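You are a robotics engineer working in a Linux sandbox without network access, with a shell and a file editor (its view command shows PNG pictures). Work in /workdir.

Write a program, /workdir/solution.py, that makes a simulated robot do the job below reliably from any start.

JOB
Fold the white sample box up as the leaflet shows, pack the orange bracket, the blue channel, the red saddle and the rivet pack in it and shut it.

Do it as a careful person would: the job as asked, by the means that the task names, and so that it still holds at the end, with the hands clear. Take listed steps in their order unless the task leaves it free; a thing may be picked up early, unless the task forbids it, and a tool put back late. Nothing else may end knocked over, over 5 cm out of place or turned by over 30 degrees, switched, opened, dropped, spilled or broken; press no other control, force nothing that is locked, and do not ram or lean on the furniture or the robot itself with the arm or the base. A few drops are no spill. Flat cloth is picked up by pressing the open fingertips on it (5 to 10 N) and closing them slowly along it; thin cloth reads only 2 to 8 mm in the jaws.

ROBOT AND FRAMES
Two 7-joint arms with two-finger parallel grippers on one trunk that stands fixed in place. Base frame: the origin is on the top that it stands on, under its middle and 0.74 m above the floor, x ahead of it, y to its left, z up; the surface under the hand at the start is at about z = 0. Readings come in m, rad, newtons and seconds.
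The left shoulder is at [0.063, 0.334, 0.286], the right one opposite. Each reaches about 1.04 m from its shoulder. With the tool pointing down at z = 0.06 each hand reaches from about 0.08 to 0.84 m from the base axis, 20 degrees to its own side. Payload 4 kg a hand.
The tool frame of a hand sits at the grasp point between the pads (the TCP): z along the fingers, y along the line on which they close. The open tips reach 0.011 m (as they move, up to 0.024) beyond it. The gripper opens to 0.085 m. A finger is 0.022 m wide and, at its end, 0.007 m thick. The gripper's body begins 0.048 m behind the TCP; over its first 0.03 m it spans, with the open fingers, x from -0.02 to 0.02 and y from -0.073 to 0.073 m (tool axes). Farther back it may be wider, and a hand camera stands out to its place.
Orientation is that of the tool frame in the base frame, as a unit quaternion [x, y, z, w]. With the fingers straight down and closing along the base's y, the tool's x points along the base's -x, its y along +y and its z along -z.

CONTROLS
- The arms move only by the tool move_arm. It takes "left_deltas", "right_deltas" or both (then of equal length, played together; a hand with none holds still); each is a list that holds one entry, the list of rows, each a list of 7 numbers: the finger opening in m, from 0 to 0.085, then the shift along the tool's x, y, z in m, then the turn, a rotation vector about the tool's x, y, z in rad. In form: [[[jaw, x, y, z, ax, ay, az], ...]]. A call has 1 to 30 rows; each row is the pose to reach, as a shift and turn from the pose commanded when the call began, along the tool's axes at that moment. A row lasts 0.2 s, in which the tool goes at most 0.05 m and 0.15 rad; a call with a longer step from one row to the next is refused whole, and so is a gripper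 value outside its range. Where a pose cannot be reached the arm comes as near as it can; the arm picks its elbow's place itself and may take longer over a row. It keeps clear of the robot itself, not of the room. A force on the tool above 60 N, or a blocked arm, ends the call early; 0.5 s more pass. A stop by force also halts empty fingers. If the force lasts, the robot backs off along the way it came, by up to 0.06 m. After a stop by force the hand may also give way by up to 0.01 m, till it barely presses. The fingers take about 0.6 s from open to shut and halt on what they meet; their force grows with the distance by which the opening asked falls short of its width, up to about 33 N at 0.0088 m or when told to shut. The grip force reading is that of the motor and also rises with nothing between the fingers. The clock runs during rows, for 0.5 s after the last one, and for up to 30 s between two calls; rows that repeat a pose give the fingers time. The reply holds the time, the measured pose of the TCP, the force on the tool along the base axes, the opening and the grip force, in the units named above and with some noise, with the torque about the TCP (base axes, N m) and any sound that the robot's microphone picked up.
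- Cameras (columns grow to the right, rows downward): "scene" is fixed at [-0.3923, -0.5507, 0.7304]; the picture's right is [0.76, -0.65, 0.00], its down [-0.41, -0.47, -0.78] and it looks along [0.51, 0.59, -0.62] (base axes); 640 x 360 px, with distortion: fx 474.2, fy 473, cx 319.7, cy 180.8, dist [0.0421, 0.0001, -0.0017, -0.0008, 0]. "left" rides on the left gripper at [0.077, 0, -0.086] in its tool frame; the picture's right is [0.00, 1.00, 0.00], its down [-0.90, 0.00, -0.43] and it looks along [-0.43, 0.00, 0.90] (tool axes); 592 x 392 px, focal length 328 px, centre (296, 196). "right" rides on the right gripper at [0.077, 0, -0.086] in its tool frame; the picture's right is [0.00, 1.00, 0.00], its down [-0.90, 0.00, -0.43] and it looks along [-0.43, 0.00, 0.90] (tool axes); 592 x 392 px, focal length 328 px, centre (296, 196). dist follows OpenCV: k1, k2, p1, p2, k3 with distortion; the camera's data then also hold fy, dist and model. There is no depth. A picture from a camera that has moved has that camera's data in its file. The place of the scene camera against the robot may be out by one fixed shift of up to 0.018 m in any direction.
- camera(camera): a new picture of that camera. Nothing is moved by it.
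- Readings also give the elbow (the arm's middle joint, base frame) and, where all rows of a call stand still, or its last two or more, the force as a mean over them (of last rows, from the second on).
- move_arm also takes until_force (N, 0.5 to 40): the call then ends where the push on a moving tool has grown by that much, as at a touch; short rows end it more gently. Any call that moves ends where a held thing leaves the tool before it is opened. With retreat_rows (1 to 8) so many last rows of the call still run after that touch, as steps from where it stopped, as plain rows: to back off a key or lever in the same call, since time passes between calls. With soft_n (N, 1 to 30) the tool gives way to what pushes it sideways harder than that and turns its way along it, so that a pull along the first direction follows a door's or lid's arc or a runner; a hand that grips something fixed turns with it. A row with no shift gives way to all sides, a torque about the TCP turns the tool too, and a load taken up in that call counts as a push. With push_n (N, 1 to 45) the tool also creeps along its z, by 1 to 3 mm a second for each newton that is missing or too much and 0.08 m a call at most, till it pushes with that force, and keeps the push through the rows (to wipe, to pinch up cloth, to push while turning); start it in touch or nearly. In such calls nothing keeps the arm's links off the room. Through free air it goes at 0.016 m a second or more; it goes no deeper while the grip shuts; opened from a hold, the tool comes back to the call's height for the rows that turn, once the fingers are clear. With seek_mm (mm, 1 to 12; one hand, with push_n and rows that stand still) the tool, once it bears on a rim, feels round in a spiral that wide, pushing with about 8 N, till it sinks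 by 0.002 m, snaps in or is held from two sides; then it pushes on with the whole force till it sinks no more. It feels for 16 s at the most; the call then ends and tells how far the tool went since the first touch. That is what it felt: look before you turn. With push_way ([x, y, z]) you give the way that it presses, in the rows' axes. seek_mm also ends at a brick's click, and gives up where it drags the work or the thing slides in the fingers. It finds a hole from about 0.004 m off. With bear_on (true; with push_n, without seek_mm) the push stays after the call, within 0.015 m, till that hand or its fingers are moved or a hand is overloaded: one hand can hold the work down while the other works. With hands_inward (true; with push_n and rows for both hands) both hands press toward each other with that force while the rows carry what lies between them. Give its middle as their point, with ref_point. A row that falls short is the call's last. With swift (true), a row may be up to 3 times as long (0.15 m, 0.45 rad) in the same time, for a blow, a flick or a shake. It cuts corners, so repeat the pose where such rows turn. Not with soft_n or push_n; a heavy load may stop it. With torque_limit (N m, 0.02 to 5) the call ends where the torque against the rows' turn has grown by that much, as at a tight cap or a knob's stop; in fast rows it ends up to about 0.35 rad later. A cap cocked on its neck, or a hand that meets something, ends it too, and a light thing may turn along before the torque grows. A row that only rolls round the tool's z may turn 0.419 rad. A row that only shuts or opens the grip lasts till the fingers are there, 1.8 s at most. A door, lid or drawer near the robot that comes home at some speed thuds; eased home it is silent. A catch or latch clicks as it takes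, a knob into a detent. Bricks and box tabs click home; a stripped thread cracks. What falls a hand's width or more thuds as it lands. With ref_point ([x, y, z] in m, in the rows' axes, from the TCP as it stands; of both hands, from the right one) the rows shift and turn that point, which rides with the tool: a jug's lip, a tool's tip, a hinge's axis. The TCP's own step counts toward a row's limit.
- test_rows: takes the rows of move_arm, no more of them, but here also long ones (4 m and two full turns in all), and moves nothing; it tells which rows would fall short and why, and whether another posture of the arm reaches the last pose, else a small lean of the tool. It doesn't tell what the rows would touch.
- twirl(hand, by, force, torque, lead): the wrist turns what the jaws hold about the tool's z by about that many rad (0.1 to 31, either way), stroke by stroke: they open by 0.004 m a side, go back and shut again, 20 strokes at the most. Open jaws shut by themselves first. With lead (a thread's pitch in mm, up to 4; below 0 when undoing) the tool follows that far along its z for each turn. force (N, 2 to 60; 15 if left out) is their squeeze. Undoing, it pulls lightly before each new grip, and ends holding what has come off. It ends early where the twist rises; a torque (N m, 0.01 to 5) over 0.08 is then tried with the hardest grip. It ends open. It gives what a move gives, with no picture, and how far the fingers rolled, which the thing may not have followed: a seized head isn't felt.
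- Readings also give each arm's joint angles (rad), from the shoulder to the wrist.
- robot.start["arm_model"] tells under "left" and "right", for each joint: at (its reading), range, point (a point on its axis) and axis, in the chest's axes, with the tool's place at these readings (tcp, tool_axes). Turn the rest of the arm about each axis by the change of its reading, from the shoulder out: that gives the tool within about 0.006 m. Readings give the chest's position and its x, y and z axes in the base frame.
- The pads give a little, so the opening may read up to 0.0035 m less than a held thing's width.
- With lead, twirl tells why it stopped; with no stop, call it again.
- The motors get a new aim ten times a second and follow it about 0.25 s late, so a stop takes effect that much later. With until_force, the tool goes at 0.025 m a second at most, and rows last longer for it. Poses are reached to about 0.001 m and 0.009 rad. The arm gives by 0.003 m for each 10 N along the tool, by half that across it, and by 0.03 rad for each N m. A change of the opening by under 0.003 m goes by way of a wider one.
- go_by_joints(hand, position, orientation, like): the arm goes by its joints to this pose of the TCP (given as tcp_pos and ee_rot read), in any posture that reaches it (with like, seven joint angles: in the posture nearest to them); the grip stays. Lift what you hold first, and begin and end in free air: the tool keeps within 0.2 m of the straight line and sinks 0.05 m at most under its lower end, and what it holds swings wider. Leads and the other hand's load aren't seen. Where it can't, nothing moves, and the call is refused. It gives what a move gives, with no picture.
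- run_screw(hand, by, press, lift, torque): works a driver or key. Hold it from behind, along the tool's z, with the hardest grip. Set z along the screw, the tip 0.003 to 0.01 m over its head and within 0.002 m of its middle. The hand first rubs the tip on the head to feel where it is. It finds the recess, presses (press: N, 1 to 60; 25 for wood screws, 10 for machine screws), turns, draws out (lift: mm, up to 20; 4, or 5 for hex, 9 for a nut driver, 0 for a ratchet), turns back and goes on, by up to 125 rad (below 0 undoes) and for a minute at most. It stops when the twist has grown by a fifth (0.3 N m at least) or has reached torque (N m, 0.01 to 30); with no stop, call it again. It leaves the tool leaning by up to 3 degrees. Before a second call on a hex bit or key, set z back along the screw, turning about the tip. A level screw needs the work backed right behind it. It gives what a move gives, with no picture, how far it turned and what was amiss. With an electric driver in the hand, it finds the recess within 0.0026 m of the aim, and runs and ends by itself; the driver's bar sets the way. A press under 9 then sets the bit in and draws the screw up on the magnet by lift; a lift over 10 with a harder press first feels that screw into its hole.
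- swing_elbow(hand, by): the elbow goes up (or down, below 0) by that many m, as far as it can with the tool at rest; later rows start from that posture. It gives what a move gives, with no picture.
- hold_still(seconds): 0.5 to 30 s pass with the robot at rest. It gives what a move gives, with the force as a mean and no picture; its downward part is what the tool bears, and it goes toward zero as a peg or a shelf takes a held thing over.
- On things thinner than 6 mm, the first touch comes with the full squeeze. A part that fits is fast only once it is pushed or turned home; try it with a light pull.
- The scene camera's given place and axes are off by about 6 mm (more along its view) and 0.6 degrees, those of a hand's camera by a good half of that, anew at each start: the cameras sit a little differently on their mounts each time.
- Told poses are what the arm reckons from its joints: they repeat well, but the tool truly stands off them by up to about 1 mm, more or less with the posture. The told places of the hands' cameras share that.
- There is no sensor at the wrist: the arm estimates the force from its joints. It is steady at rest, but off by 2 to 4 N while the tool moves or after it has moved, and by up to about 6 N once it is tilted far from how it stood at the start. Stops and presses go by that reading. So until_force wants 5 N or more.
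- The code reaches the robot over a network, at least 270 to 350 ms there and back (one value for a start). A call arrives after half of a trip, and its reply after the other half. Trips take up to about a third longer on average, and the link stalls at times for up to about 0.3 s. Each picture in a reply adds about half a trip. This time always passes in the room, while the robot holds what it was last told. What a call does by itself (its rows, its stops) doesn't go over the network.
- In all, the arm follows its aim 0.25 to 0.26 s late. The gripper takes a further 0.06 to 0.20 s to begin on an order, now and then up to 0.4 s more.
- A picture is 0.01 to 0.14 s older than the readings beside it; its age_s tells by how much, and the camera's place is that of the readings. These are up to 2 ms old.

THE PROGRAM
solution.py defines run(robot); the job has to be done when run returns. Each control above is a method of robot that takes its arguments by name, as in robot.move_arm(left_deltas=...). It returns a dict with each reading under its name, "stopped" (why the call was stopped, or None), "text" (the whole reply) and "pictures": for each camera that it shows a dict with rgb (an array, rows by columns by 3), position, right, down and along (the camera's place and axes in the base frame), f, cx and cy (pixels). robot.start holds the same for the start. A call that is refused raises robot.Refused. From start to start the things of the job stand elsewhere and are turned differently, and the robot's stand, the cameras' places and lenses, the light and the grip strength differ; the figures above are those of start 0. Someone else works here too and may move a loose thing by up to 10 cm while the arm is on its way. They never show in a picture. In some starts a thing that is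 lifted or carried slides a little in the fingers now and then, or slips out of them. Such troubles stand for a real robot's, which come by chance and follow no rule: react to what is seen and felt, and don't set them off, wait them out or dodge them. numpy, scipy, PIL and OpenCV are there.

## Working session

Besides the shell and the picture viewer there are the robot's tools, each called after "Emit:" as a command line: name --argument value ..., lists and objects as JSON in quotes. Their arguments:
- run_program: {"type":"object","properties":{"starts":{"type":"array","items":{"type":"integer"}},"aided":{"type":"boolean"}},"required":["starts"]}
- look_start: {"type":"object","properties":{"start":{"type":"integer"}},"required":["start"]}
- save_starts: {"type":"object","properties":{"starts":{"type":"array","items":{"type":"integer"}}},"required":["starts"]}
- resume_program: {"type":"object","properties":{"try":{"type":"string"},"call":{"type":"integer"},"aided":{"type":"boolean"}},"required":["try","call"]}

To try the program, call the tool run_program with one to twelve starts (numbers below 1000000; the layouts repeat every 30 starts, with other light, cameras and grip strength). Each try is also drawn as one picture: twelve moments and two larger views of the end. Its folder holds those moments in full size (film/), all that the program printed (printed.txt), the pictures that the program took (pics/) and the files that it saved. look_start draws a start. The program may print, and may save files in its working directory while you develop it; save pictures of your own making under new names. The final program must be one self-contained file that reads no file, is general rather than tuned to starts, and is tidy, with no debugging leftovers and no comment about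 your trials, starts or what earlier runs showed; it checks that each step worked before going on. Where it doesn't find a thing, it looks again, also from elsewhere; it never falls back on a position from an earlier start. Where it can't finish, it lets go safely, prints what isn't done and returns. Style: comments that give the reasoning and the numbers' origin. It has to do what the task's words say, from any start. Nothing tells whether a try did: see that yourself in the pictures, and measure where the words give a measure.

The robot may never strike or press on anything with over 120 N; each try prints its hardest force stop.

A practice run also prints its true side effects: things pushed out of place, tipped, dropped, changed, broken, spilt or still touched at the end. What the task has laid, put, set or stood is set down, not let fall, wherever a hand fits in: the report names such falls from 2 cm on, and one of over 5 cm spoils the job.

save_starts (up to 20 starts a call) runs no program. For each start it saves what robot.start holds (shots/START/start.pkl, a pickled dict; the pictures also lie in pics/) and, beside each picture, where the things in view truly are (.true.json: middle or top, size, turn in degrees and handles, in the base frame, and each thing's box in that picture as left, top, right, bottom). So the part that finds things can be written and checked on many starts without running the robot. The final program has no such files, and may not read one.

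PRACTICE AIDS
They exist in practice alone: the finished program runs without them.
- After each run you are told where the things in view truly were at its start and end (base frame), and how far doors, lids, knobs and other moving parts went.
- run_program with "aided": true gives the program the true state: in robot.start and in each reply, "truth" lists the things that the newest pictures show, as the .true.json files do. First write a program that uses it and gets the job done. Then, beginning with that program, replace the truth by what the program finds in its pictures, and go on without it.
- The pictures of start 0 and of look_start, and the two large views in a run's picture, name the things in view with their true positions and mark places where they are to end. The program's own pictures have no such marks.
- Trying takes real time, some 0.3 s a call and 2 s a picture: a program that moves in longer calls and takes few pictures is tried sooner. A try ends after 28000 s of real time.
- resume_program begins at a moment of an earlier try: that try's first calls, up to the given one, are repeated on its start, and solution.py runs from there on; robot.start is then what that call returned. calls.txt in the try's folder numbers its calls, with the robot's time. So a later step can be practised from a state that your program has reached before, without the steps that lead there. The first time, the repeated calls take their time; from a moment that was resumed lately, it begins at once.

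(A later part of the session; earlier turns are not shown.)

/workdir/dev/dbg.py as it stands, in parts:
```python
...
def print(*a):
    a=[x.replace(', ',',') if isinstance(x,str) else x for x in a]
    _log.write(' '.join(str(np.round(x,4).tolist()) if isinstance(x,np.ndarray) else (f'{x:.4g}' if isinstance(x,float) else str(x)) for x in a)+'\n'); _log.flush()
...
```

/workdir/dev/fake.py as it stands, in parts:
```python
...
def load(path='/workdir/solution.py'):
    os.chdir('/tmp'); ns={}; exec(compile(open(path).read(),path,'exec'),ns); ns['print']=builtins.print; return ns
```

View /workdir/v/a.png

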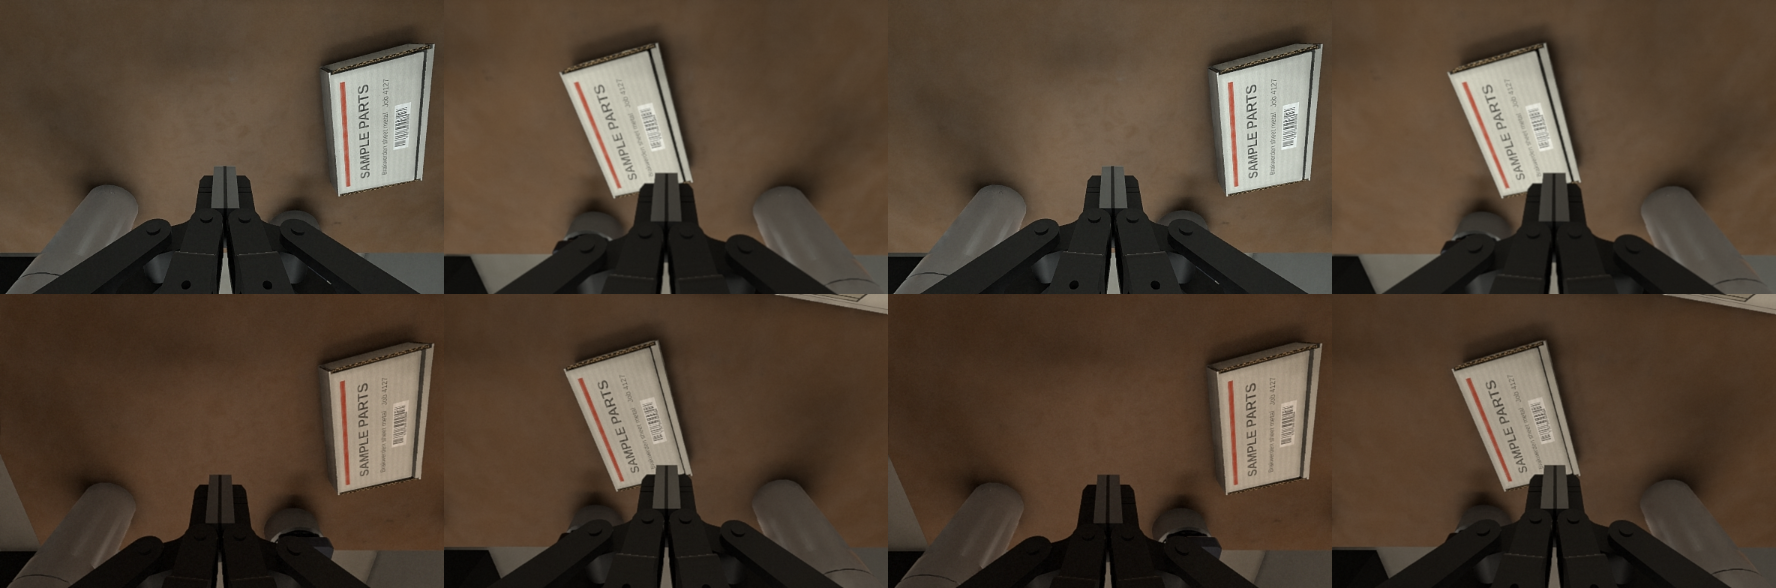

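View /workdir/runs/088_start122/film.png

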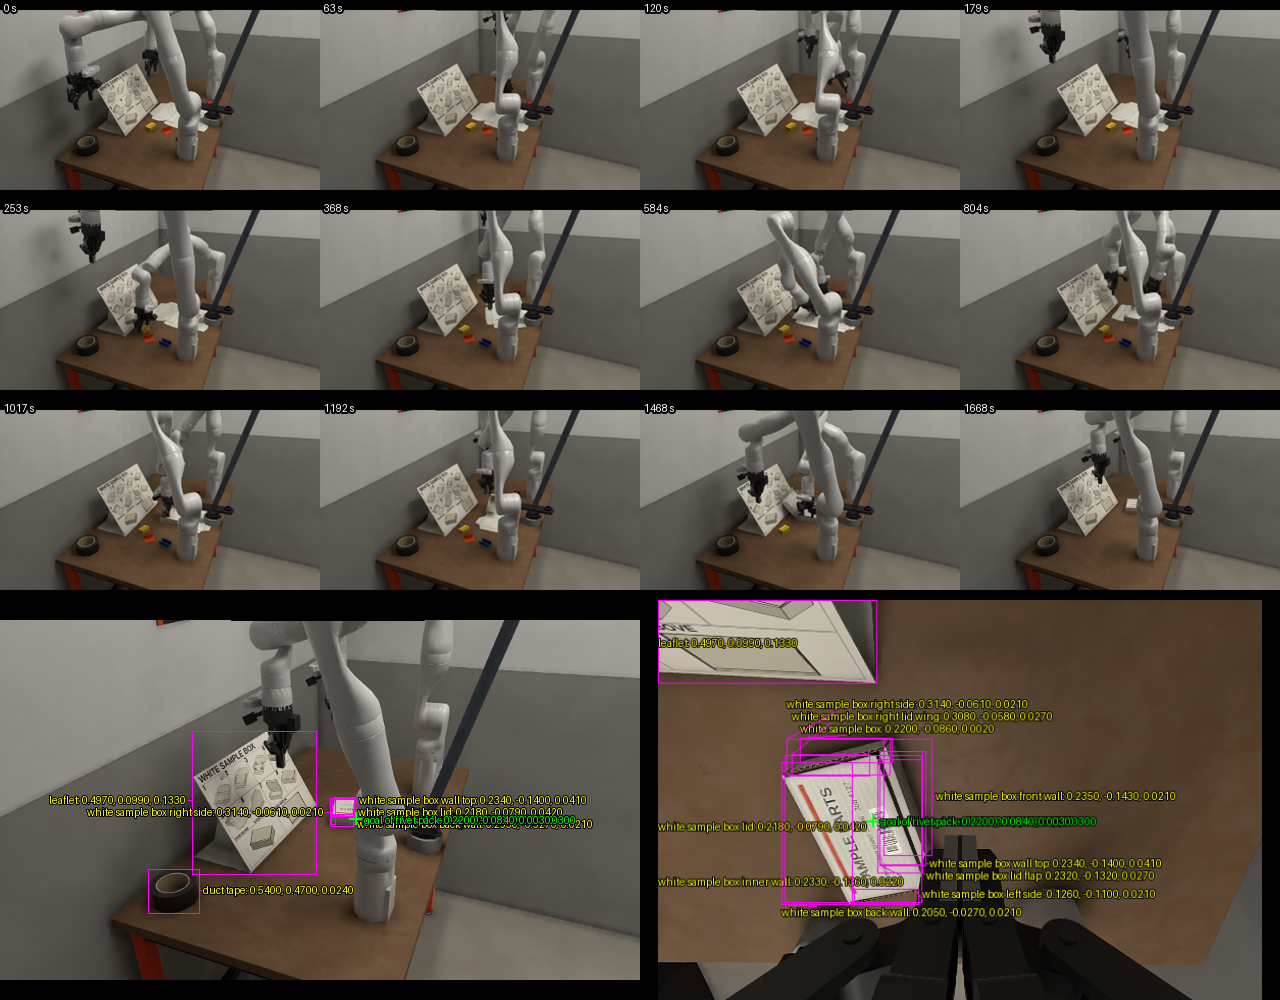

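```bash
cd /workdir && cat > v/creep.py <<'E'
import glob,cv2,json,sys,numpy as np
for run in sorted(sum([glob.glob(f'runs/{b}_start*') for b in sys.argv[1:]],[])):
    out=[]
    for cam in ('left','right'):
        pics=sorted(glob.glob(run+f'/pics/*_{cam}.png'),key=lambda p:int(p.split('/')[-1].split('_')[0]))[-2:]
        a,b=[cv2.GaussianBlur(cv2.imread(p,0).astype(np.float32),(0,0),1) for p in pics]
        j=[json.load(open(p[:-3]+'json')) for p in pics]
        c=j[0]
        def proj(P):
            d=np.array(P)-c['position']; z=d@c['along']; return int(c['cx']+c['f']*(d@c['right'])/z),int(c['cy']+c['f']*(d@c['down'])/z)
        x,y=proj([0.235,-0.105,0.04])
        m=np.zeros(a.shape,np.uint8); m[y-28:y+28,x-14:x+14]=1
        w=np.eye(2,3,dtype=np.float32)
        try: cv2.findTransformECC(a,b,w,cv2.MOTION_TRANSLATION,(3,50,1e-6),m,1)
        except Exception as e: w[:]=np.nan
        out.append(f"{cam} moved cam {1000*np.linalg.norm(np.array(j[0]['position'])-j[1]['position']):.1f}mm  lid px {w[0,2]:+.2f} {w[1,2]:+.2f}")
    print(run[-3:],*out,sep=' | ')
E
python3 v/creep.py 087 088; sed -n 122,163p dev/src/50_strokes.py
```

```text
100 | left moved cam 0.1mm  lid px +0.01 -0.00 | right moved cam 0.0mm  lid px +0.01 -0.01
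101 | left moved cam 0.0mm  lid px -0.04 +0.03 | right moved cam 0.1mm  lid px -0.00 +0.04
102 | left moved cam 0.1mm  lid px -0.03 -0.05 | right moved cam 0.0mm  lid px -0.00 +0.03
103 | left moved cam 0.0mm  lid px -0.66 +0.09 | right moved cam 0.0mm  lid px +0.03 -0.02
104 | left moved cam 0.1mm  lid px -0.50 +0.12 | right moved cam 0.0mm  lid px +0.00 +0.02
105 | left moved cam 0.0mm  lid px +0.01 -0.02 | right moved cam 0.0mm  lid px +0.06 -0.08
106 | left moved cam 0.0mm  lid px -0.03 -0.03 | right moved cam 0.0mm  lid px -0.02 +0.03
107 | left moved cam 0.1mm  lid px +0.03 -0.03 | right moved cam 0.0mm  lid px -0.00 +0.04
108 | left moved cam 0.1mm  lid px +0.02 -0.01 | right moved cam 0.0mm  lid px +0.01 -0.03
109 | left moved cam 0.0mm  lid px +0.02 -0.02 | right moved cam 0.0mm  lid px +0.02 -0.02
110 | left moved cam 0.1mm  lid px -0.02 -0.05 | right moved cam 0.0mm  lid px -0.01 -0.01
111 | left moved cam 0.0mm  lid px -0.02 -0.03 | right moved cam 0.0mm  lid px +0.02 +0.00
112 | left moved cam 0.0mm  lid px -0.25 +0.01 | right moved cam 0.1mm  lid px -0.02 -0.03
113 | left moved cam 0.0mm  lid px +0.02 -0.03 | right moved cam 0.0mm  lid px -0.02 -0.00
114 | left moved cam 0.0mm  lid px -0.15 +0.05 | right moved cam 0.1mm  lid px +0.01 -0.01
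115 | left moved cam 0.0mm  lid px +0.01 -0.01 | right moved cam 0.0mm  lid px +0.02 -0.03
116 | left moved cam 0.0mm  lid px -0.42 +0.07 | right moved cam 0.1mm  lid px +0.02 +0.02
117 | left moved cam 0.0mm  lid px +0.00 -0.02 | right moved cam 0.0mm  lid px +0.03 +0.06
118 | left moved cam 0.0mm  lid px -0.00 -0.01 | right moved cam 0.0mm  lid px -0.00 +0.01
119 | left moved cam 0.0mm  lid px -0.03 -0.03 | right moved cam 0.1mm  lid px -0.00 -0.03
120 | left moved cam 0.0mm  lid px -0.03 -0.00 | right moved cam 0.1mm  lid px +0.00 +0.04
121 | left moved cam 0.0mm  lid px +0.03 -0.04 | right moved cam 0.0mm  lid px -0.05 +0.01
122 | left moved cam 0.0mm  lid px -0.17 +0.00 | right moved cam 0.0mm  lid px +0.02 +0.01
123 | left moved cam 0.0mm  lid px -0.03 -0.03 | right moved cam 0.0mm  lid px -0.03 +0.03
            + [at(a) for a in np.linspace(90, 48, 9)] + [at(48, 135, 2 * SLOW)])


def on_lid(back, lid, along, flap=None):
    """A point (x, z) of the lid's outer face in the back crease's frame, or with flap, of the flap's edge."""
    point, way = np.array([WALL * cosd(back), HALF + WALL * sind(back)]), back + lid
    point += along * np.array([cosd(way), sind(way)])
    if flap is not None:
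        way += flap
        point += FLAP * np.array([cosd(way), sind(way)])
    return point + HALF * np.array([sind(way), -cosd(way)])


def lid_finger(back, lid, way, aside, down=0.0, pace=EASY):
    """The fingers behind the lid. As it comes over they move toward its crease, where they also hold the box."""
    slope = back + lid
    if slope < 90:
        x, z = on_lid(back, lid, LID) - (0, 10)
    else:
        x, z = on_lid(back, lid, np.interp(slope, (95, 110, 125), (95, 70, 45)))
    return corner(x, z - down, hand_axes(way, (np.interp(slope, (95, 110, 170, 180), (0, 6, 6, 0)), aside)), -1, pace)


def swing_lid(way, aside, back, lid):
    """Brings the open lid over the tray; the back wall takes most of the turn until it meets the ears."""
    turns = np.linspace(0, max(143 - back - lid, 0), 16)
    backs = np.minimum(back + 0.85 * turns, 90)
    stroke = [lid_finger(b, back + lid + t - b, way, aside) for b, t in zip(backs, turns)]
    return [(pose((0.02, 0, 0)) @ stroke[0][0], 0, 2 * EASY), *stroke]


def bend_flap(aside, path):
    """The inner edge of the fingertips along a path (x, z) in front of the flap."""
    return [corner(x, z, hand_axes(180, (-8, aside)), 1) for x, z in path]


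# The path that bends the flap under the half shut lid. It sinks less than the flap's edge would,
# which keeps the lid pressed on the hand that holds it. It ends 6.5 mm beyond the inner wall's
# face, which allows for the arm's give and for the error in the box's place.
BEND = [(-140, 56), (-134, 62), (-120, 62), (-112, 56), (-107, 51), (-103, 48)]
```

```bash
cd /workdir && cat dev/src/55_bench.py
```

```text
# ---------------------------------------------------------------- the workplace

MIDDLE = pose((0.047, 0, 0))        # the flat blank fits in the smallest circle about this point
RADIUS = 0.11                       # m; the mean distance of its area from there
ABOVE = 0.09                        # m; fingertips at this height pass over walls and parts


def key_poses(tools, height):
    """Seven poses that stand for a piece of work, from above its start to above its end."""
    tools = [tools[k] for k in np.rint(np.linspace(0, len(tools) - 1, 5)).astype(int)]
    return np.array([hover(tools[0], height), *tools, hover(tools[-1], height)])


def push_spots():
    """Where a finger can move the flat blank: a point, and the outward directions of the edges there.

    A plain edge has one, a notch has two, and a spot on top of the card has none.
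    """
    points, outward, _, cut = Box(np.eye(4)).edges()
    spots = [(point * [1, 1, 0], out[None]) for point, out in zip(points[cut][::4], outward[cut][::4])
             for ends in [point + 0.011 * np.outer((1, -1), np.cross(UP, out))]
             if on_blank(ends - 0.003 * out).all() and not on_blank(ends + 0.016 * out).any()]
    for u, v, ways in ((102.9, 95.9, (0, 137)), (-105.7, 93.5, (95, 180)), (-120, 70, ()), (0, 70, ()), (150, 70, ())):
        spots += [(MM * np.array([u, v * s, 0]), np.reshape([(cosd(way), sind(way) * s, 0) for way in ways], (-1, 3)))
                  for s in (1, -1)]
    return spots


def against(frame, spot, axes, off):
    """The shut fingertips down at the table, a little off the edges of a spot."""
    point, outward = apply(frame, spot[0]), spot[1] @ frame[:3, :3].T
    tool = tip_at(point, axes)
    sole = apply(tool, block(np.linspace(-0.011, 0.011, 12), np.linspace(-0.0065, 0.0065, 7), [tip_length(0)]))
    return pose(np.linalg.pinv(outward) @ (off - ((sole[sole[:, 2] < CARD * MM] - point) @ outward.T).min(0))) @ tool


def push_miss(spots, motion):
    """By how much fingers at these spots fail to give the blank a motion, from 0 to 1.

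    A flat thing slides along the force on it and turns with that force's moment, taken at the
    mean radius of its area. The friction at an edge is not trusted fully, and that on top of the
    card even less: it slips under a finger almost as readily as on the table.
    """
    def miss(friction):
        pushes = [(point - MIDDLE[:3, 3], side * friction * np.cross(UP, out) - out) for point, outward in spots
                  for out in (outward if len(outward) else block((1, -1), (1, -1), [0])) for side in (1, -1)]
        return nnls(np.transpose([force + np.cross(arm, force) / RADIUS for arm, force in pushes]), motion)[1]
    return (miss(0.1) + 2 * miss(0.4)) / 3 + 0.2 * sum(not len(outward) for _, outward in spots)


class Bench:
    """Keeps track of where the box and the parts are, and moves them about."""

    def __init__(self, robot):
        self.rig = Rig(robot)
        self.box = Box(np.eye(4))
        self.foldings = None
        self.parts = {}
        self.ground = None

    def travel(self, goals):
        self.rig.travel(goals, self.box.balls(LOW))

    def follow(self, box):
        """Takes note of the box's new state; the parts in it have come along."""
        motion = box.frame @ np.linalg.inv(self.box.frame)
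        self.parts.update({name: motion @ frame for name, frame in self.parts.items() if self.inside(name, 0.015)})
        self.box = box

    # ------------------------------------------------------------ looking

    def look_from(self, place, lean=0):
        """A picture from each hand, with the left one at a place and the right one opposite."""
        self.travel({h: self.rig.goal(h, place, hand_axes(0, (lean, 0))) for h in HANDS})
        return [self.rig.look(h) for h in HANDS]

    def overview(self, spread):
        """Pictures of the whole workplace, from ahead and from straight above."""
        return self.look_from((0.4, spread, 0.45), -28) + self.look_from((0.195 + spread / 2, spread, 0.42))

    def look_at(self, targets, ways, distance, hands=HANDS):
        """A picture of the first target within easy reach, with the camera facing one of the ways."""
        leans = [(0, 0), (12, 0), (0, 12), (0, -12), (12, 12), (12, -12)]
        runs = np.array([[viewpoint(target, hand_axes(way, lean), distance)]
                         for target in targets for lean in leans for way in ways])
        plan = self.rig.plan_one(runs, np.linspace(0, -0.5, len(runs)), hands)
        if plan.ease < 0.2:
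            return []
        self.travel(plan.goals)
        return [self.rig.look(plan.hand)]

    def search(self, views):
        """The box wherever the pictures show it, and the share of its rims that they show."""
        return max((fit_box(views, box) for box in search_box(views, self.box)), key=lambda fit: fit[1])

    def survey(self):
        """Finds everything. The flat blank, seen from all sides, also tells how the cameras sit."""
        rig = self.rig
        rig.play({h: rig.path(h, [(hover(rig.aim[h], 0.32), 0, 2 * EASY)]) for h in HANDS})
        for spread in (0.15, 0.25, 0.12):
            high = self.overview(spread)
            self.box = self.search(high)[0]
            self.map_ground(high)
            views, targets = list(high), apply(self.box.frame, [(0.047, 0, 0), (-0.02, 0, 0), (0.12, 0, 0)])
            for hand, side in zip(HANDS, (1, -1)):
                for way, distance in ((50, 0.24), (-40, 0.22), (-110, 0.34), (-170, 0.24)):
                    views += self.look_at(targets, [side * way, side * (way + 25)], distance, [hand])
            self.box, share = fit_box(views, self.box, calibrate=True)
            if share > 0.85:
                self.map_ground(high)
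                for name in PARTS:
                    self.see_part(name, views)
                return
        raise Trouble("the flat box was not found")

    def map_ground(self, views):
        parts = [find_part(views, name, self.box) for name in PARTS]
        self.ground = Ground(views, self.box, [frame for frame in parts if frame is not None])
        self.rig.room = self.ground.balls
        self.rig.walls[:, 1] = np.add(self.ground.ends, (-0.135, 0.135))      # one stands 0.14 m beside the table

    def see_part(self, name, views):
        """Finds a part in these pictures or else in new ones; tells whether these were enough."""
        for spread in (None, 0.15, 0.3, 0.42):
            frame = find_part(self.overview(spread) if spread else views, name, self.box)
            if frame is not None:
                self.parts[name] = frame
                return not spread
        raise Trouble(f"the {name} was not found")

    def see_box(self, foldings=None, from_above=False):
        """Measures the box anew; tells whether the hands could stay where they are for it.

        After work on creases, foldings lists the angles that they may have now. Several creases
        in a row are only told apart with the help of pictures from above. Without foldings, only
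        those with a long lever are measured, as they settle a little with every touch.
        """
        self.foldings = foldings = foldings or [
            {name: angle for name in ("base", "back wall", "lid") if (angle := self.box.angles[name]) > 10}]
        views = [self.rig.look(h) for h in HANDS] + (self.look_from((0.27, 0.13, 0.24)) if from_above else [])
        for spread in (None, 0.15, 0.25):
            views = self.overview(spread) if spread else views
            box, share = fit_folding(views, self.box, foldings)
            if share < 0.75:      # it may have been moved, or the raised tray may have come down
                guess = self.box.folded(foldings[len(foldings) // 2])
                starts = [self.box.folded({"base": 0}), *search_box(views, guess)]
                box, share = max([(box, share)] + [fit_folding(views, start, foldings) for start in starts],
                                 key=lambda fit: support(views, fit[0]))
            if share > (0.55 if spread else 0.66):
                self.follow(box if box.angles["base"] > 10 else box.folded({"base": 0}))
                return not spread
        raise Trouble("the box was not found")

    # ------------------------------------------------------------ moving the parts

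    def obstacles(self, but=None):
        parts = [moved(frame, PARTS[name].balls) for name, frame in self.parts.items() if name != but]
        return np.vstack([self.box.balls(), *parts])

    def part_way(self, name, goal, height):
        """The frames through which a part is carried to a goal at a height, or None if the lid is in the way."""
        start, end = (raised(frame, height - frame[2, 3]) for frame in (self.parts[name], goal))
        for x in (max(start[0, 3], 0.13), end[0, 3]):      # first out from beside the mast, or round the lid
            bend = pose((x - start[0, 3], 0, 0)) @ start
            frames = [bend, *between(bend, end, 0.01, 0.1)]
            if gap(np.array([moved(frame, PARTS[name].balls) for frame in frames]), self.box.balls(0.03)).min() > 0.002:
                return np.array([self.parts[name], start, *key_poses(frames, 0)[1:-1], goal])
        return None

    def plan_part(self, name, goals, height):
        """How to carry a part to one of the goals at a height: the plan, its poses and the grip's width."""
        around, options = self.obstacles(name), []
        goals = [goal for goal in goals if gap(moved(goal, PARTS[name].balls), around) > 0.003]
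        ways = [way for goal in goals if (way := self.part_way(name, goal, height)) is not None]
        for grip, flip, lean in itertools.product(PARTS[name].grips, (-90, 90), range(-30, 31, 10)):
            direction, middle, width = grip
            liking = 0.15 * (grip == PARTS[name].grips[0]) - abs(lean) / 100
            # The tips stay 6 mm up, above card and flanges; the pads' middle is 9 mm higher.
            grasp = on_table(0, middle * MM, direction + flip) @ tip_at(
                np.array([-0.009 * sind(lean), 0, 0.006]), hand_axes(0, (lean, 0)), width * MM)
            hand = np.vstack([finger_balls((width + 9) * MM), HAND_BALLS[4:]])
            for rank, way in enumerate(ways):
                tools = way @ grasp
                room = min(gap(moved(tools[k], hand), around) for k in (0, -1))
                if room > 0:
                    options.append(([hover(tools[0], ABOVE), *tools, hover(tools[-1], ABOVE)], width * MM,
                                    liking + 50 * min(room, 0.006) - rank / 50))
        if not options:
            return None
        plan = self.rig.plan_one(np.array([o[0] for o in options]), np.array([o[2] for o in options]))
        return (plan, *options[plan.work][:2]) if plan.ease > 0.05 else None

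    def move_part(self, name, goals, height):
        """Tries once to carry a part to one of the goals; tells whether there was a way to.

        Afterwards its place is known again, whether it arrived, had been moved or slipped out.
        """
        rig, expected = self.rig, self.parts[name]
        choice = self.plan_part(name, goals, height)
        if not choice:
            return False
        plan, run, width = choice
        hand, wide = plan.hand, width + 0.012
        self.travel(plan.goals)
        rig.grip(hand, max(wide, 0.05))      # shut, the fingers would hide the part's near end
        stayed = self.see_part(name, [rig.look(hand)])
        # All parts but the bracket look the same after half a turn, and nobody turns it that far.
        frame = min((self.parts[name] @ turn(UP, flip) for flip in (0, 180)), key=lambda f: apart(f, expected))
        if np.linalg.norm(frame[:3, 3] - expected[:3, 3]) > 0.008 or apart(frame, expected) > 0.025:
            return True
        if not stayed:
            self.travel(plan.goals)
            rig.grip(hand, wide)
        grasp = frame @ np.linalg.inv(expected) @ run[1]
        with rig.attempt():
            rig.move(hand, [(hover(grasp, ABOVE), wide, SLOW), (hover(grasp, 0.045), wide, EASY)])
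            if rig.move(hand, [(grasp, wide, 2 * SLOW)], until_force=8):
                raise Trouble(f"the fingers do not get round the {name}")
            rig.grip(hand, max(width - 0.015, 0))
            if not self.holds(hand, width):
                raise Trouble(f"the {name} is not properly between the fingers")
            rig.move(hand, [(raised(grasp, height - frame[2, 3]), rig.jaw[hand], EASY)]
                     + [(tool, rig.jaw[hand], 2 * EASY) for tool in run[3:-2]])
        if self.holds(hand, width):
            down = raised(rig.aim[hand], run[-2][2, 3] - 0.001 - rig.aim[hand][2, 3])
            rig.move(hand, [(down, rig.jaw[hand], SLOW)], until_force=7)
        rig.grip(hand, max(width, rig.width(hand)) + 0.008)
        rig.leave([hand], ABOVE)
        rig.grip(hand, max(wide, 0.05))
        self.see_part(name, [rig.look(hand)])
        return True

    def holds(self, hand, width):
        """The pads give by up to 3.5 mm, and a part that has fallen on its side is 6 mm narrower."""
        return max(width - 0.0095, 0.0003) < self.rig.width(hand) < width + 0.003

    def set_aside(self, name, taken, near, headings):
        """Tries to put a part on bare table near a place, away from the taken ground and the other parts."""
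        others = np.array([frame[:3, 3] for n, frame in self.parts.items() if n != name])
        free = (self.ground.bare > 0.04) & (taken > 0.06) & (np.abs(MAP - (0.27, 0, 0)) < (0.12, 0.45, 1)).all(2)
        spots = [spot for spot in MAP[::8, ::8][free[::8, ::8]] if np.linalg.norm(others - spot, axis=1).min() > 0.08]
        spots.sort(key=lambda spot: np.linalg.norm(spot - near))
        spots = spots[:2] + spots[2::len(spots) // 6 + 1]
        return self.move_part(name, [on_table(*spot[:2], degrees) for spot in spots for degrees in headings], 0.036)

    def swept(self, frames):
        """For each cell of the map, how far it is from the box in any of these frames."""
        mask = np.zeros(MAP_SIZE, bool)
        for frame in frames:
            mask[cell_of(self.box.at(frame).balls(0))] = True
        return distances(mask)

    def clear_way(self, frames):
        """Sets aside the parts that the box would sweep in these frames, the most awkward first."""
        swept = self.swept(frames)
        for _ in range(16):
            in_way = sorted((frame[0, 3], name, frame) for name, frame in self.parts.items()
                            if swept[cell_of(frame[:3, 3])] < 0.045 and not self.inside(name, 0.015))
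            if not in_way:
                return
            if not any(self.set_aside(name, swept, frame[:3, 3], heading(frame) + np.array([0, 70, -70]))
                       for _, name, frame in in_way):
                break
        raise Trouble("a part lies in the way of the box")

    def inside(self, name, slack=0.0):
        """Whether a part lies in the tray, clear of where the lid's flap and wings go."""
        corners = apply(np.linalg.inv(self.box.frame) @ self.parts[name], PARTS[name].corners)
        within = np.abs(corners[:, :2] - (0.003, 0)) - slack < (0.04, 0.085)
        return self.box.angles["inner wall"] > 60 and within.all()

    # ------------------------------------------------------------ moving the box

    def room_round(self, frame, shifts=np.zeros(3)):
        """The distance from the box to what stands on the table, for each shift.

        The leaflet leans away by over half of any height, and flat card passes under the mast's foot.
        """
        points = self.box.at(frame).edges()[0] + shifts[..., None, :]
        mast = np.linalg.norm(points - MAST_BALLS[0, :3], axis=-1) - MAST_BALLS[0, 3] + (points[..., 2] < CARD * MM)
        return np.minimum(self.ground.free[cell_of(points - points[..., 2:] * [0.5, 0, 0])], mast).min(-1)

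    def route(self, goal):
        """Frames from the box's place to the goal, which swerve as gently as keeps 25 mm of room."""
        frames = between(self.box.frame @ MIDDLE, goal @ MIDDLE, 0.012, 0.1) @ np.linalg.inv(MIDDLE)
        shifts = MM * np.array(block(range(-40, 41, 5), range(-80, 81, 10), [0]))
        swerves, straight = ((shifts[:, None] - shifts) ** 2).sum(2), len(shifts) // 2
        costs, routes = swerves[straight], [[]] * len(shifts)      # the best way to each shift of the next frame
        for frame in frames[:-1]:
            onward = swerves + costs + 30 * np.maximum(0.025 - self.room_round(frame, shifts), 0) ** 2
            onward += 0.01 * swerves[straight]
            costs, routes = onward.min(1), [routes[k] + [pose(shifts[k]) @ frame] for k in onward.argmin(1)]
        return routes[straight] + [goal]

    def approach(self, plan):
        """Takes the hands above their work; tells whether the box is still where the plan took it to be."""
        if plan.ease <= 0:
            raise Trouble("the hands cannot reach the box")
        planned = self.box.frame
        self.travel(plan.goals)
        stayed = self.see_box()
        if apart(planned, self.box.frame) > 0.008:
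            return False
        if not stayed:
            self.travel(plan.goals)
        return True

    def plan_push(self, frames):
        """How to push the blank through frames: the plan, and for each hand the poses along its way."""
        step = np.linalg.inv(frames[0] @ MIDDLE) @ frames[-1] @ MIDDLE
        shift, spin = apply(turn(UP, -heading(step) / 2), step[:3, 3]), UP * np.radians(heading(step))
        spots = [(point, outward) for point, outward in push_spots()
                 if min(outward @ unit(shift + np.cross(spin, point - MIDDLE[:3, 3])), default=-1) < -0.3]
        axes = [hand_axes(way, lean) for lean in ((0, 0), (14, 0), (8, 14), (8, -14), (26, 0)) for way in (0, 90, -90)]
        options, around = [], self.obstacles()
        for a, (k, spot) in itertools.product(axes, enumerate(spots)):
            ways = [against(frames[0], spot, a, 0.006)] + [against(frame, spot, a, MM) for frame in frames]
            if min(gap(moved(tool, HAND_BALLS), around) for tool in ways[::2]) > 0.008:
                options.append((k, ways))
        index, runs = [k for k, _ in options], np.array([key_poses(ways, ABOVE) for _, ways in options])
        liking = -3 * np.array([[push_miss((a, b), unit(shift + RADIUS * spin)) for a in spots] for b in spots])
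        liking = liking[np.ix_(index, index)]
        plan = max(self.rig.plan_two(runs, runs, liking), self.rig.plan_one(runs, liking.diagonal() - 0.5),
                   key=lambda plan: plan.score)
        return plan, {hand: options[k][1] for hand, k in ((plan.hand, plan.work), (other(plan.hand), plan.help))
                      if k is not None}

    def push(self, route):
        """Pushes the flat blank along the first part of a route."""
        rig = self.rig
        for count in (8, 4):
            frames = [self.box.frame, *route[:count]]
            plan, ways = self.plan_push(frames)
            if plan.ease > 0.25 and plan.score > 0.1:
                break
        if self.approach(plan):
            ways = {hand: self.box.frame_for(hand) @ np.linalg.inv(frames[0]) @ way for hand, way in ways.items()}
            with rig.attempt():
                rig.play({hand: rig.path(hand, [(hover(way[0], 0.005), 0, 2 * EASY), (way[0], 0, SLOW)])
                          for hand, way in ways.items()})
                rig.play({hand: [(pose(place, a[:3, :3]), 0) for a, b in zip(way, way[1:])
                                 for place in np.linspace(a[:3, 3], b[:3, 3], 4)[1:]] for hand, way in ways.items()})
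            rig.play({hand: rig.path(hand, [(hover(rig.aim[hand], ABOVE), 0, 2 * EASY)]) for hand in ways})
            self.box = self.box.at(frames[-1])
            self.see_box()

    def carry(self, route, walls):
        """Takes the box by a standing wall (name, thickness in mm) and leads it along the first part of a route."""
        rig, grips = self.rig, []
        for lean, (name, thick), way in itertools.product((0, 12, -12, 24, -24), walls, (90, -90)):
            crease = PANELS[name].crease
            top = apply(self.box.at(np.eye(4)).places[name] @ crease, MM * np.array([WALL, 0, thick / 2]))
            grips.append((tip_at(top - 0.014 * UP, crease[:3, :3] @ hand_axes(way, (0, lean))), thick))
        # The double wall is the last resort, as each grip on it works its tabs out by 0.3 mm.
        liking = np.linspace(0, -0.2, len(grips)) - [0.9 * (thick > CARD) for _, thick in grips]
        legs = [[self.box.frame, *route[:count]] for count in (20, 8, 3)]
        plans = [rig.plan_one(np.array([key_poses(leg @ grasp, 0.12) for grasp, _ in grips]), liking) for leg in legs]
        plan, frames = max(zip(plans, legs), key=lambda option: min(option[0].score, 0.2) + len(option[1]) / 500)
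        if self.approach(plan):
            hand, (grasp, thick) = plan.hand, grips[plan.work]
            jaw, first = min(thick + 15, 22) * MM, self.box.frame @ grasp
            with rig.attempt():
                rig.grip(hand, jaw)
                rig.move(hand, [(first @ pose(-0.025 * UP), jaw, EASY), (first, jaw, 2 * SLOW)])
                rig.grip(hand, (thick - CARD) * MM)
                rig.move(hand, [(frame @ grasp, rig.jaw[hand], EASY) for frame in frames[1:]])
            frame = rig.aim[hand] @ np.linalg.inv(grasp)
            self.follow(self.box.at(on_table(*frame[:2, 3], heading(frame))))
            rig.grip(hand, jaw)
            rig.leave([hand], 0.12)
            self.see_box()

    def shift(self, goal):
        """Brings the box to another place on the table."""
        walls = [(name, CARD) for name in SIDES.values() if self.box.angles[name] > 70]
        if self.box.angles["wall top"] > 80:      # rolled in and locked
            walls.append(("front wall", ROLL_TOP + CARD))
        for _ in until(lambda: apart(self.box.frame, goal) < 0.012, 20, "the box does not follow the hands"):
            route = self.route(goal)
            self.clear_way(route)
            if walls:
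                self.carry(route, walls)
            else:
                self.push(route)

    def stations(self, home):
        """Places for the box, nearest to home first, with table under its base and nothing standing close."""
        frames = [pose((x, y, 0)) @ home @ turn(UP, degrees) for x in np.arange(-3, 4) * 0.02
                  for y in np.arange(-3, 4) * 0.04 for degrees in (0, 25, -25)]
        frames = [f for f in frames if self.room_round(f) > 0.02 and self.ground.bare[cell_of(f[:3, 3])] > 0.075]
        if not frames:
            raise Trouble("there is no room for the box")
        return sorted(frames, key=lambda frame: apart(frame, home))
```

```bash
cd /workdir && cat dev/dbg.py dev/t_full.py dev/resume.py dev/t.py; cat v/chk14.py
```

```text
# ---- dev only
import json,pickle,time as _time
_log=open('log.txt','w'); _log2=open('log2.txt','w')
def print(*a):
    a=[x.replace(', ',',') if isinstance(x,str) else x for x in a]
    _log.write(' '.join(str(np.round(x,4).tolist()) if isinstance(x,np.ndarray) else (f'{x:.4g}' if isinstance(x,float) else str(x)) for x in a)+'\n'); _log.flush()
SH={'left side':'LS','right side':'RS','left front ear':'LF','right front ear':'RF','left back ear':'LB','right back ear':'RB','front wall':'FW','wall top':'WT','inner wall':'IW','back wall':'BW','lid':'LID','lid flap':'FL','left lid wing':'LW','right lid wing':'RW'}
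TRUTH={}
class Spy:
    def __init__(s,r): s.r=r; s.start=r.start; s.Refused=r.Refused; s.n=0; s.pics=[]; s.calls=[]; s.last=None; s.lastmove=0
    def __getattr__(s,name):
        def f(**kw):
            s.n+=1
            try: r=getattr(s.r,name)(**kw)
            except s.Refused as why:
                s.calls.append((s.n+BASE[0],name,kw,{**(s.last or {}),'text':'REFUSED '+str(why)})); print(f'   [{s.n+BASE[0]} {name}] REFUSED',str(why)[:60]); raise
            if name!='camera': s.calls.append((s.n+BASE[0],name,kw,{k:v for k,v in r.items() if k not in('pictures','truth')}))
            if name=='camera':
                s.pics.append((s.n,kw['camera'],r['pictures'][kw['camera']],r.get('truth'),getattr(s,'last',None)))
                if s.n==s.lastmove+1: TRUTH.clear()
                for t in r.get('truth') or []: TRUTH[t['name']]=t
            elif name!='test_rows':
                s.lastmove=s.n
                s.last={k:v for k,v in r.items() if k not in('pictures','text','truth')}
                ex=[l for l in r['text'].split('\n') if not l.startswith(('left_','right_','chest','time','stops so far')) and 'joints allow' not in l]
                if name=='go_by_joints':
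                    d=np.abs(np.array(kw['like'])-r[kw['hand']+'_joint angles']).max()
                    if d>0.3: print('   POSTURE',kw['hand'],np.round(kw['like'],2),r[kw['hand']+'_joint angles'])
                if ex: print(f'   [{s.n+BASE[0]} {name}]',' / '.join(ex)[:400])
            return r
        return f
def state(robot,tag='',cams=('scene',)):
    T={}
    for cam in cams:
        r=robot.camera(camera=cam); T.update({t['name']:t for t in r['truth']})
    b=T.get('white sample box',{})
    print(f'#{robot.n}',tag,'|',','.join(str(round(x*1000)) for x in b.get('centre',[])),b.get('yaw'),b.get('tilt'),' '.join(f"{v}={T['white sample box '+k]['now']:.0f}" for k,v in SH.items() if 'white sample box '+k in T and abs(T['white sample box '+k]['now'])>0.9))
    return T
def rep(g,tag,hands=HANDS):
    print('  ',tag,*[f"{h[0]} e={((g.tool(h)-g.aim[h])[:3,3]*1000).round(1).tolist()} F={g.force(h).tolist()} w={g.width(h)}" for h in hands])
def run(robot):
    robot=Spy(robot)
    if 'arm_model' not in robot.start: robot.start['arm_model']=ARM_MODEL
    for t in robot.start.get('truth') or []: TRUTH[t['name']]=t
    try: test(robot)
    except Exception:
        import traceback; print(''.join(l for l in traceback.format_exc().splitlines(True) if l.strip(' ~^\n') and not l.startswith('    '))[-500:])
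    finally: pickle.dump(robot.pics,open('pics.pkl','wb')); pickle.dump(robot.calls,open('calls.pkl','wb'))
ARM_MODEL={'left': {'at': [0.62308, 0.49323, -0.02653, 1.39015, 0.01326, 1.25873, 2.49111], 'range': [[-3.05433, 3.05433], [-2.19911, 2.19911], [-3.05433, 3.05433], [0.03491, 2.53073], [-3.05433, 3.05433], [-2.04204, 2.04204], [-3.05433, 3.05433]], 'point': [[0.06, 0.33, -0.1283], [0.0631, 0.3344, 0.0], [0.1477, 0.2814, 0.1853], [0.2248, 0.2182, 0.3707], [0.3788, 0.093, 0.3068], [0.4589, 0.0318, 0.2742], [0.4587, 0.0317, 0.1068]], 'axis': [[0.0, 0.0, -1.0], [0.5836, 0.812, 0.0], [0.3844, -0.2763, 0.8808], [0.6024, 0.7981, -0.0126], [0.7572, -0.5764, -0.3072], [0.6057, 0.7957, 0.0001], [-0.0001, 0.0003, -1.0]], 'slides': [False, False, False, False, False, False, False], 'tcp': [0.4587, 0.0317, -0.0353], 'tool_axes': [[-1.0, 0.0002, 0.0001], [0.0002, 1.0, 0.0003], [-0.0001, 0.0003, -1.0]]}, 'right': {'at': [-0.88244, 0.7477, -1.61111, 1.72892, 0.75136, 1.48248, 2.31588], 'range': [[-3.05433, 3.05433], [-2.19911, 2.19911], [-3.05433, 3.05433], [0.03491, 2.53073], [-3.05433, 3.05433], [-2.04204, 2.04204], [-3.05433, 3.05433]], 'point': [[0.06, -0.33, -0.1283], [0.0558, -0.3334, 0.0], [0.1418, -0.4479, 0.1543], [0.2295, -0.555, 0.3129], [0.3671, -0.3989, 0.2988], [0.4386, -0.3213, 0.2894], [0.4385, -0.3213, 0.1219]], 'axis': [[0.0, 0.0, 1.0], [0.7723, 0.6353, 0.0], [-0.432, 0.5251, -0.7332], [-0.4965, 0.5402, 0.6794], [-0.6754, -0.7321, 0.0885], [-0.735, 0.6781, -0.0007], [-0.0003, 0.0007, 1.0]], 'slides': [False, False, False, False, False, False, False], 'tcp': [0.4385, -0.3214, -0.0201], 'tool_axes': [[-1.0, 0.0, -0.0003], [0.0, 1.0, -0.0007], [0.0003, -0.0007, -1.0]]}}
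PIVOTS={'':('centre',0,0),' back wall':('pivot',59,0),' front wall':('pivot',-59,0),' left side':('pivot',0,96.5),' right side':('pivot',0,-96.5)}
def true_box(T):
    A=[];B=[]
    for k,(f,u,v) in PIVOTS.items():
        if 'white sample box'+k in T: A.append([u/1000,v/1000]); B.append(T['white sample box'+k][f][:2])
    A=np.array(A);B=np.array(B); a,b=A-A.mean(0),B-B.mean(0)
    t=np.degrees(np.arctan2((a[:,0]*b[:,1]-a[:,1]*b[:,0]).sum(),(a*b).sum())) if len(A)>2 else T['white sample box']['yaw']+90
    F=on_table(0,0,t); F[:2,3]=B.mean(0)-F[:2,:2]@A.mean(0); return F
def xyh(F): return ','.join(f'{v:.0f}' for v in (F[0,3]*1000,F[1,3]*1000,heading(F)))
AB={n:SH[n.replace('flap','lid flap').replace(' wing',' lid wing')] for n in PANELS if n!='base' and 'tab' not in n}
TN={n:'white sample box '+n.replace('flap','lid flap').replace(' wing',' lid wing') for n in AB}
SHARES={}; _fit=fit_box
def fit_box(*a,**k):
    r=_fit(*a,**k); SHARES[r[0].frame.tobytes()]=r[1]; return r
def box_error(box):
    A=[];Q=[]
    for n in ('back wall','front wall','left side','right side'):
        if TN[n] in TRUTH and 'pivot' in TRUTH[TN[n]]: A.append(apply(box.places['base'],PANELS[n].crease[:3,3]+UP*HALF*MM)); Q.append(TRUTH[TN[n]]['pivot'])
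    if len(A)<2: return ''
    A=np.array(A)[:,:2];Q=np.array(Q)[:,:2]; a,b=Q-Q.mean(0),A-A.mean(0); e=(A-Q).mean(0)@box.frame[:2,:2]*1000
    return f"e{e[0]:+.1f}{e[1]:+.1f}{np.degrees(np.arctan2((a[:,0]*b[:,1]-a[:,1]*b[:,0]).sum(),(a*b).sum())):+.1f}"
_dij=dijkstra
def dijkstra(*a,**k):
    r=_dij(*a,**k)
    if r[0][0]>28: print(f'   TRAVEL cost {r[0][0]:.0f}')
    return r
STATES={}; SHOWN={}
def watch(B,robot):
    def tag(): return f"#{robot.n+BASE[0]} t{B.rig.now['time']:.0f}"
    def hook(obj,name,after):
        f=getattr(obj,name)
        def g(*a,**k):
            r=f(*a,**k); after(r,*a); return r
        setattr(obj,name,g)
    def save():
        STATES[robot.n+BASE[0]]=dict(split=B.box.split,frame=B.box.frame,angles=dict(B.box.angles),station=B.station,home=B.home,parts=dict(B.parts),mounts=dict(B.rig.mounts),aim=dict(B.rig.aim),jaw=dict(B.rig.jaw),call=robot.lastmove+BASE[0])
        pickle.dump((STATES,B.ground.__dict__),open('states.pkl','wb'))
    def boxlog(r,*a):
        out=[]
        for n,s in AB.items():
            v=(round(B.box.angles[n]),round(TRUTH.get(TN[n],{}).get('now',SHOWN.get(n,(0,0))[1])))
            if max(abs(np.subtract(v,SHOWN.get(n,(0,0)))))>1: out.append(f'{s}={v[0]}/{v[1]}'); SHOWN[n]=v
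        print(tag(),'box' if r is not False else 'BOX SOUGHT',xyh(B.box.frame),f's{SHARES.get(B.box.frame.tobytes(),0):.2f}'+(f" tilt{B.box.angles['base']:.0f}" if abs(B.box.angles['base'])>1 else ''),box_error(B.box),*out); save()
    def partlog(r,name,*a):
        F=B.parts[name]; t=TRUTH.get(name)
        print(tag(),name[:3] if r else name[:3]+' SOUGHT',xyh(F),f"e{((F[:2,3]-t['centre'][:2])*1000).round().astype(int).tolist()} {wrap(heading(F)-t['yaw']-90*('red' in name),360 if 'or' in name else 180):.0f} {'TILT %d'%t['tilt'] if t['tilt'] else ''}" if t else ''); save()
    hook(B,'see_box',boxlog); hook(B,'survey',boxlog); hook(B,'see_part',partlog); B.boxlog=boxlog
    hook(B.rig,'press',lambda r,h,t,n:abs(B.rig.force(h)[2]-n*2650)>6 and print('   press',h[0],n,B.rig.force(h)))
    hook(B,'holds',lambda r,h,w:r or print('   holds',r,w,B.rig.width(h)))
    def probe(t):
        T={}
        for c in HANDS: T.update({x['name']:x for x in robot.camera(camera=c).get('truth') or []})
        R=B.box.frame[:3,:3]; c=T.get('white sample box')
        print(f'  ({robot.lastmove+BASE[0]})',t,*[f"{AB[n]}={T[TN[n]]['now']:.0f}" for n in PROBE if TN[n] in T],c and (apply(np.linalg.inv(B.box.frame),c['centre'])*1000).round(),*[f"{h[0]} e{((B.rig.tool(h)-B.rig.aim[h])[:3,3]@R*1000).round(1).tolist()} F{(B.rig.force(h)@R).round().astype(int).tolist()}" for h in HANDS])
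    B.probe=probe
    def strokelog(r,h,crease,stroke):
        R=(B.box.frame@crease)[:3,:3]
        _log2.write(f"{tag()} {h[0]} n{len(stroke)} e{((B.rig.tool(h)-B.rig.aim[h])[:3,3]@R*1000).round(1).tolist()} F{(B.rig.force(h)@R).round(1).tolist()} other F{(B.rig.force(other(h))@R).round(1).tolist()} split{(B.box.split@R*1000*SIDE[h]).round(1)[:2]}\n"); _log2.flush()
    hook(B,'stroke',strokelog)
    _p=B.rig.travel
    def travel(goals,floor):
        p=next((p for p in PLANS[::-1] if p.goals is goals),None)
        if p and p.ease<0.6: print(f'   plan {p.hand[0]} ease {p.ease:.2f} w{p.work} h{p.help}')
        _p(goals,floor)
    B.rig.travel=travel
    for n in ('plan_one','plan_two'): hook(B.rig,n,lambda r,*a:PLANS.append(r))
PROBE=['back wall','lid','flap','left wing','right wing']; PLANS=[]; BASE=[0]
def steps(B):
    return [('SURVEY',B.make_room),('SIDES',B.raise_sides),('EARS',B.turn_ears_in),('FRONT',B.raise_front_wall),('ROLL',B.roll_front_wall),
     ('BACK',B.raise_back_wall),('WINGS',B.turn_wings_and_flap_in),('PACK',B.pack),('SHUT',B.shut_lid)]
def go(robot,a='SURVEY',b='SHUT',skip=(),pre=None):
    B=Job(robot)
    if a!='SURVEY': restore(B)
    watch(B,robot); S=steps(B); N=[s[0] for s in S]
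    if pre: pre(B)
    for n,f in S[N.index(a):N.index(b)+1]:
        if n not in skip:
            print(n)
            if not B.see_through(f): print('FAILED'); return B
    print('END')
    if b=='SHUT': B.let_go()
    return B
def test(robot): go(robot)
# usage: resume.py RUN CALLNO(log #) -> writes dev/state.py with the Bench state; prints the call to resume from
import sys,pickle,zlib,base64,numpy as np
S,G=pickle.load(open(f'/workdir/runs/{sys.argv[1]}/states.pkl','rb')); s=S[int(sys.argv[2])]
G={k:(v if k in('balls','ends') else np.uint8((np.minimum(v,.255)*1000).round())) for k,v in G.items()}
open('/workdir/dev/state.py','w').write(f'''
import zlib,base64
def restore(B):
    s,G=pickle.loads(zlib.decompress(base64.b64decode("{base64.b64encode(zlib.compress(pickle.dumps((s,G)))).decode()}")))
    B.box=Box(s['frame']).folded(s['angles']); B.parts=s['parts']; B.station=s.get('station',TRAY_PLACE); B.home=s.get('home',TRAY_PLACE); B.rig.mounts.update(s['mounts']); B.rig.aim=s['aim']; B.rig.jaw=s['jaw']
    B.ground=Ground.__new__(Ground); B.ground.__dict__.update({{k:v if k in('balls','ends') else v/1000 for k,v in G.items()}}); B.rig.room=B.ground.balls; BASE[0]=s['call']; B.rig.walls[:,1]=np.add(G.get('ends',(-.5,.5)),(-.135,.135))
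''')
print('resume call',s['call'])
def test(robot):
    def pre(B):
        PROBE[:]=[*FRONT,'left side','right side','left front ear','right front ear']

        t=B.lock_front_wall; m=[0]
        def t2():
            m[0]+=1
            if m[0]>1: raise KeyError
            return t()
        B.lock_front_wall=t2
        s=B.stroke
        def s2(h,c,st):
            for k in range(len(st)):
                s(h,c,st[k:k+1])
                if (k in (22,) if len(st)>20 else k>7 if len(st)>11 else k==len(st)-1): B.probe(f"{k} {np.round(apply(st[k][0],UP*tip_length(st[k][1]))*1000)} w{B.rig.width(h)}")
        B.stroke=s2
    go(robot,'ROLL','ROLL',pre=pre)
import sys,glob,pickle,numpy as np
for f in sorted(glob.glob('/workdir/runs/0*/calls.pkl')):
    if f.split('/')[3]<'079': continue
    C=pickle.load(open(f,'rb')); out=[]
    P=pickle.load(open(f.replace('calls','pics'),'rb'))
    def ang(n,d):
        T={}
        for p in (P[::-1] if d>0 else P):
            if 0<(p[0]-n)*d<22: T.update({t['name'][17:]:t.get('now') for t in p[3] or []})
        return [round(T.get(k) or 0) for k in ('front wall','wall top','inner wall','left side','right side','left front ear','right front ear')]
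    for n,name,kw,r in C:
        for k in kw:
            if 'delta' in k and len(kw[k][0])>5 and abs(kw[k][0][-1][0]-.007)<1e-4 and kw[k][0][0][0]!=kw[k][0][-1][0]: out.append((n,r[k[:-7]+'_width'],r[k[:-7]+'_grip_force'],ang(n,-1),ang(n,1)[:3]))
    print(f.split('/')[3],*out)
```

```bash
cd /workdir && cat > v/chk15.py <<'E'
import sys,glob,pickle,re,numpy as np
for f in sorted(glob.glob('/workdir/runs/0*/log.txt')):
    r=f.split('/')[3]
    if r<'079' or r[:3] in('080','083','084','085','086'): continue
    L=open(f).read()
    if 'FRONT' not in L or 'ROLL' not in L: continue
    seg=L[L.index('FRONT'):L.index('ROLL')]
    ns=[int(x) for x in re.findall(r'#(\d+) ',seg)]
    L2=open(f.replace('log.','log2.')).read().splitlines()
    out=[]
    for l in L2:
        m=re.match(r'#(\d+) t\d+ (\w) n(\d+) e\[(.*?)\] F\[(.*?)\] other F\[(.*?)\]',l)
        if ns[0]<=int(m[1])<=ns[-1] and m[3]=='5':
            e=eval(m[4]);F=eval(m[5]);O=eval(m[6]); out.append(f"{m[2]} e{e[0]},{e[2]} F{F[0]:.0f},{F[2]:.0f} o{O[0]:.0f},{O[2]:.0f}")
    print(r,' | '.join(out))
E
python3 v/chk15.py
```

```text
079_start33 r e6.3,0.9 F9,-0 o-4,27
079_start36 l e5.5,0.7 F8,1 o-0,31
079_start39 r e5.3,-0.2 F17,1 o-5,27 | r e5.7,0.1 F17,1 o-5,27 | r e5.0,0.3 F12,1 o-2,27
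079_start44 r e6.1,1.3 F10,1 o-3,30
079_start50 r e6.5,1.1 F9,2 o-1,31
079_start52 l e5.8,0.4 F10,1 o-1,28
079_start53 r e5.4,0.9 F8,-3 o-2,26
079_start56 r e6.3,0.4 F16,1 o-5,29 | r e6.3,-0.1 F18,1 o-7,31 | r e5.2,0.0 F14,1 o-5,31
079_start57 l e5.6,1.5 F7,-0 o0,31 | l e6.2,1.8 F9,-0 o-1,28 | l e4.8,1.6 F7,0 o-2,30
079_start72 r e5.4,-0.2 F16,0 o-3,31
079_start75 l e5.4,0.7 F8,-0 o-3,26
079_start81 r e5.1,-0.1 F15,3 o-3,28 | r e5.7,-0.3 F15,0 o-5,30 | r e4.7,-0.4 F14,1 o-4,28 | r e5.3,0.9 F15,1 o-3,29
081_start1 r e4.8,-0.4 F13,1 o-5,29 | r e3.9,0.2 F14,-0 o-5,29
081_start15 l e4.5,0.7 F9,0 o-1,22
081_start17 r e5.4,-0.3 F15,1 o-6,30 | r e5.1,0.1 F13,4 o-6,29 | r e5.7,-0.4 F16,0 o-8,31 | r e4.5,0.0 F13,2 o-7,30 | r e5.5,0.2 F14,4 o-6,29
081_start18 r e4.3,-0.3 F12,2 o-3,31
081_start24 l e5.8,1.2 F8,1 o0,30 | l e5.5,1.4 F8,2 o-1,30 | l e5.8,1.8 F7,2 o-1,29
081_start25 r e5.8,1.2 F10,-1 o-2,25 | l e4.4,0.8 F7,-1 o0,28
081_start29 r e4.6,-0.1 F14,-0 o-3,30 | r e4.1,-0.4 F13,-1 o-4,30
081_start75 l e4.7,0.7 F6,-0 o0,24
082_start15 l e4.3,0.6 F10,0 o-1,23
082_start20 r e5.3,0.9 F6,-2 o-0,29
082_start42 r e4.8,-0.3 F14,-2 o-5,29 | r e4.2,-0.4 F10,-2 o-4,28 | r e4.8,0.0 F12,-0 o-3,28
082_start45 l e6.9,0.6 F15,2 o-4,23 | l e6.3,1.2 F13,1 o-3,23 | l e6.7,1.0 F14,2 o-4,24
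082_start51 r e5.7,0.2 F13,1 o-5,31 | r e5.2,-0.3 F14,0 o-5,31
082_start75 l e4.4,0.5 F7,-1 o-1,24
```

```bash
cd /workdir && python3 - <<'E'
import glob,cv2,numpy as np
run='runs/088_start116'
pics=sorted(glob.glob(run+'/pics/*.png'),key=lambda p:int(p.split('/')[-1].split('_')[0]))
print(len(pics))
sel=[p for p in pics if 175<int(p.split('/')[-1].split('_')[0])<330][::4][:20]
ims=[]
for p in sel:
    im=cv2.resize(cv2.imread(p),(355,235)); cv2.putText(im,p.split('/')[-1],(3,14),0,0.5,(0,255,0),1); ims.append(im)
while len(ims)%5: ims.append(ims[0]*0)
cv2.imwrite('v/a.png',np.vstack([np.hstack(ims[i:i+5]) for i in range(0,len(ims),5)]))
E
```

```text
183
```

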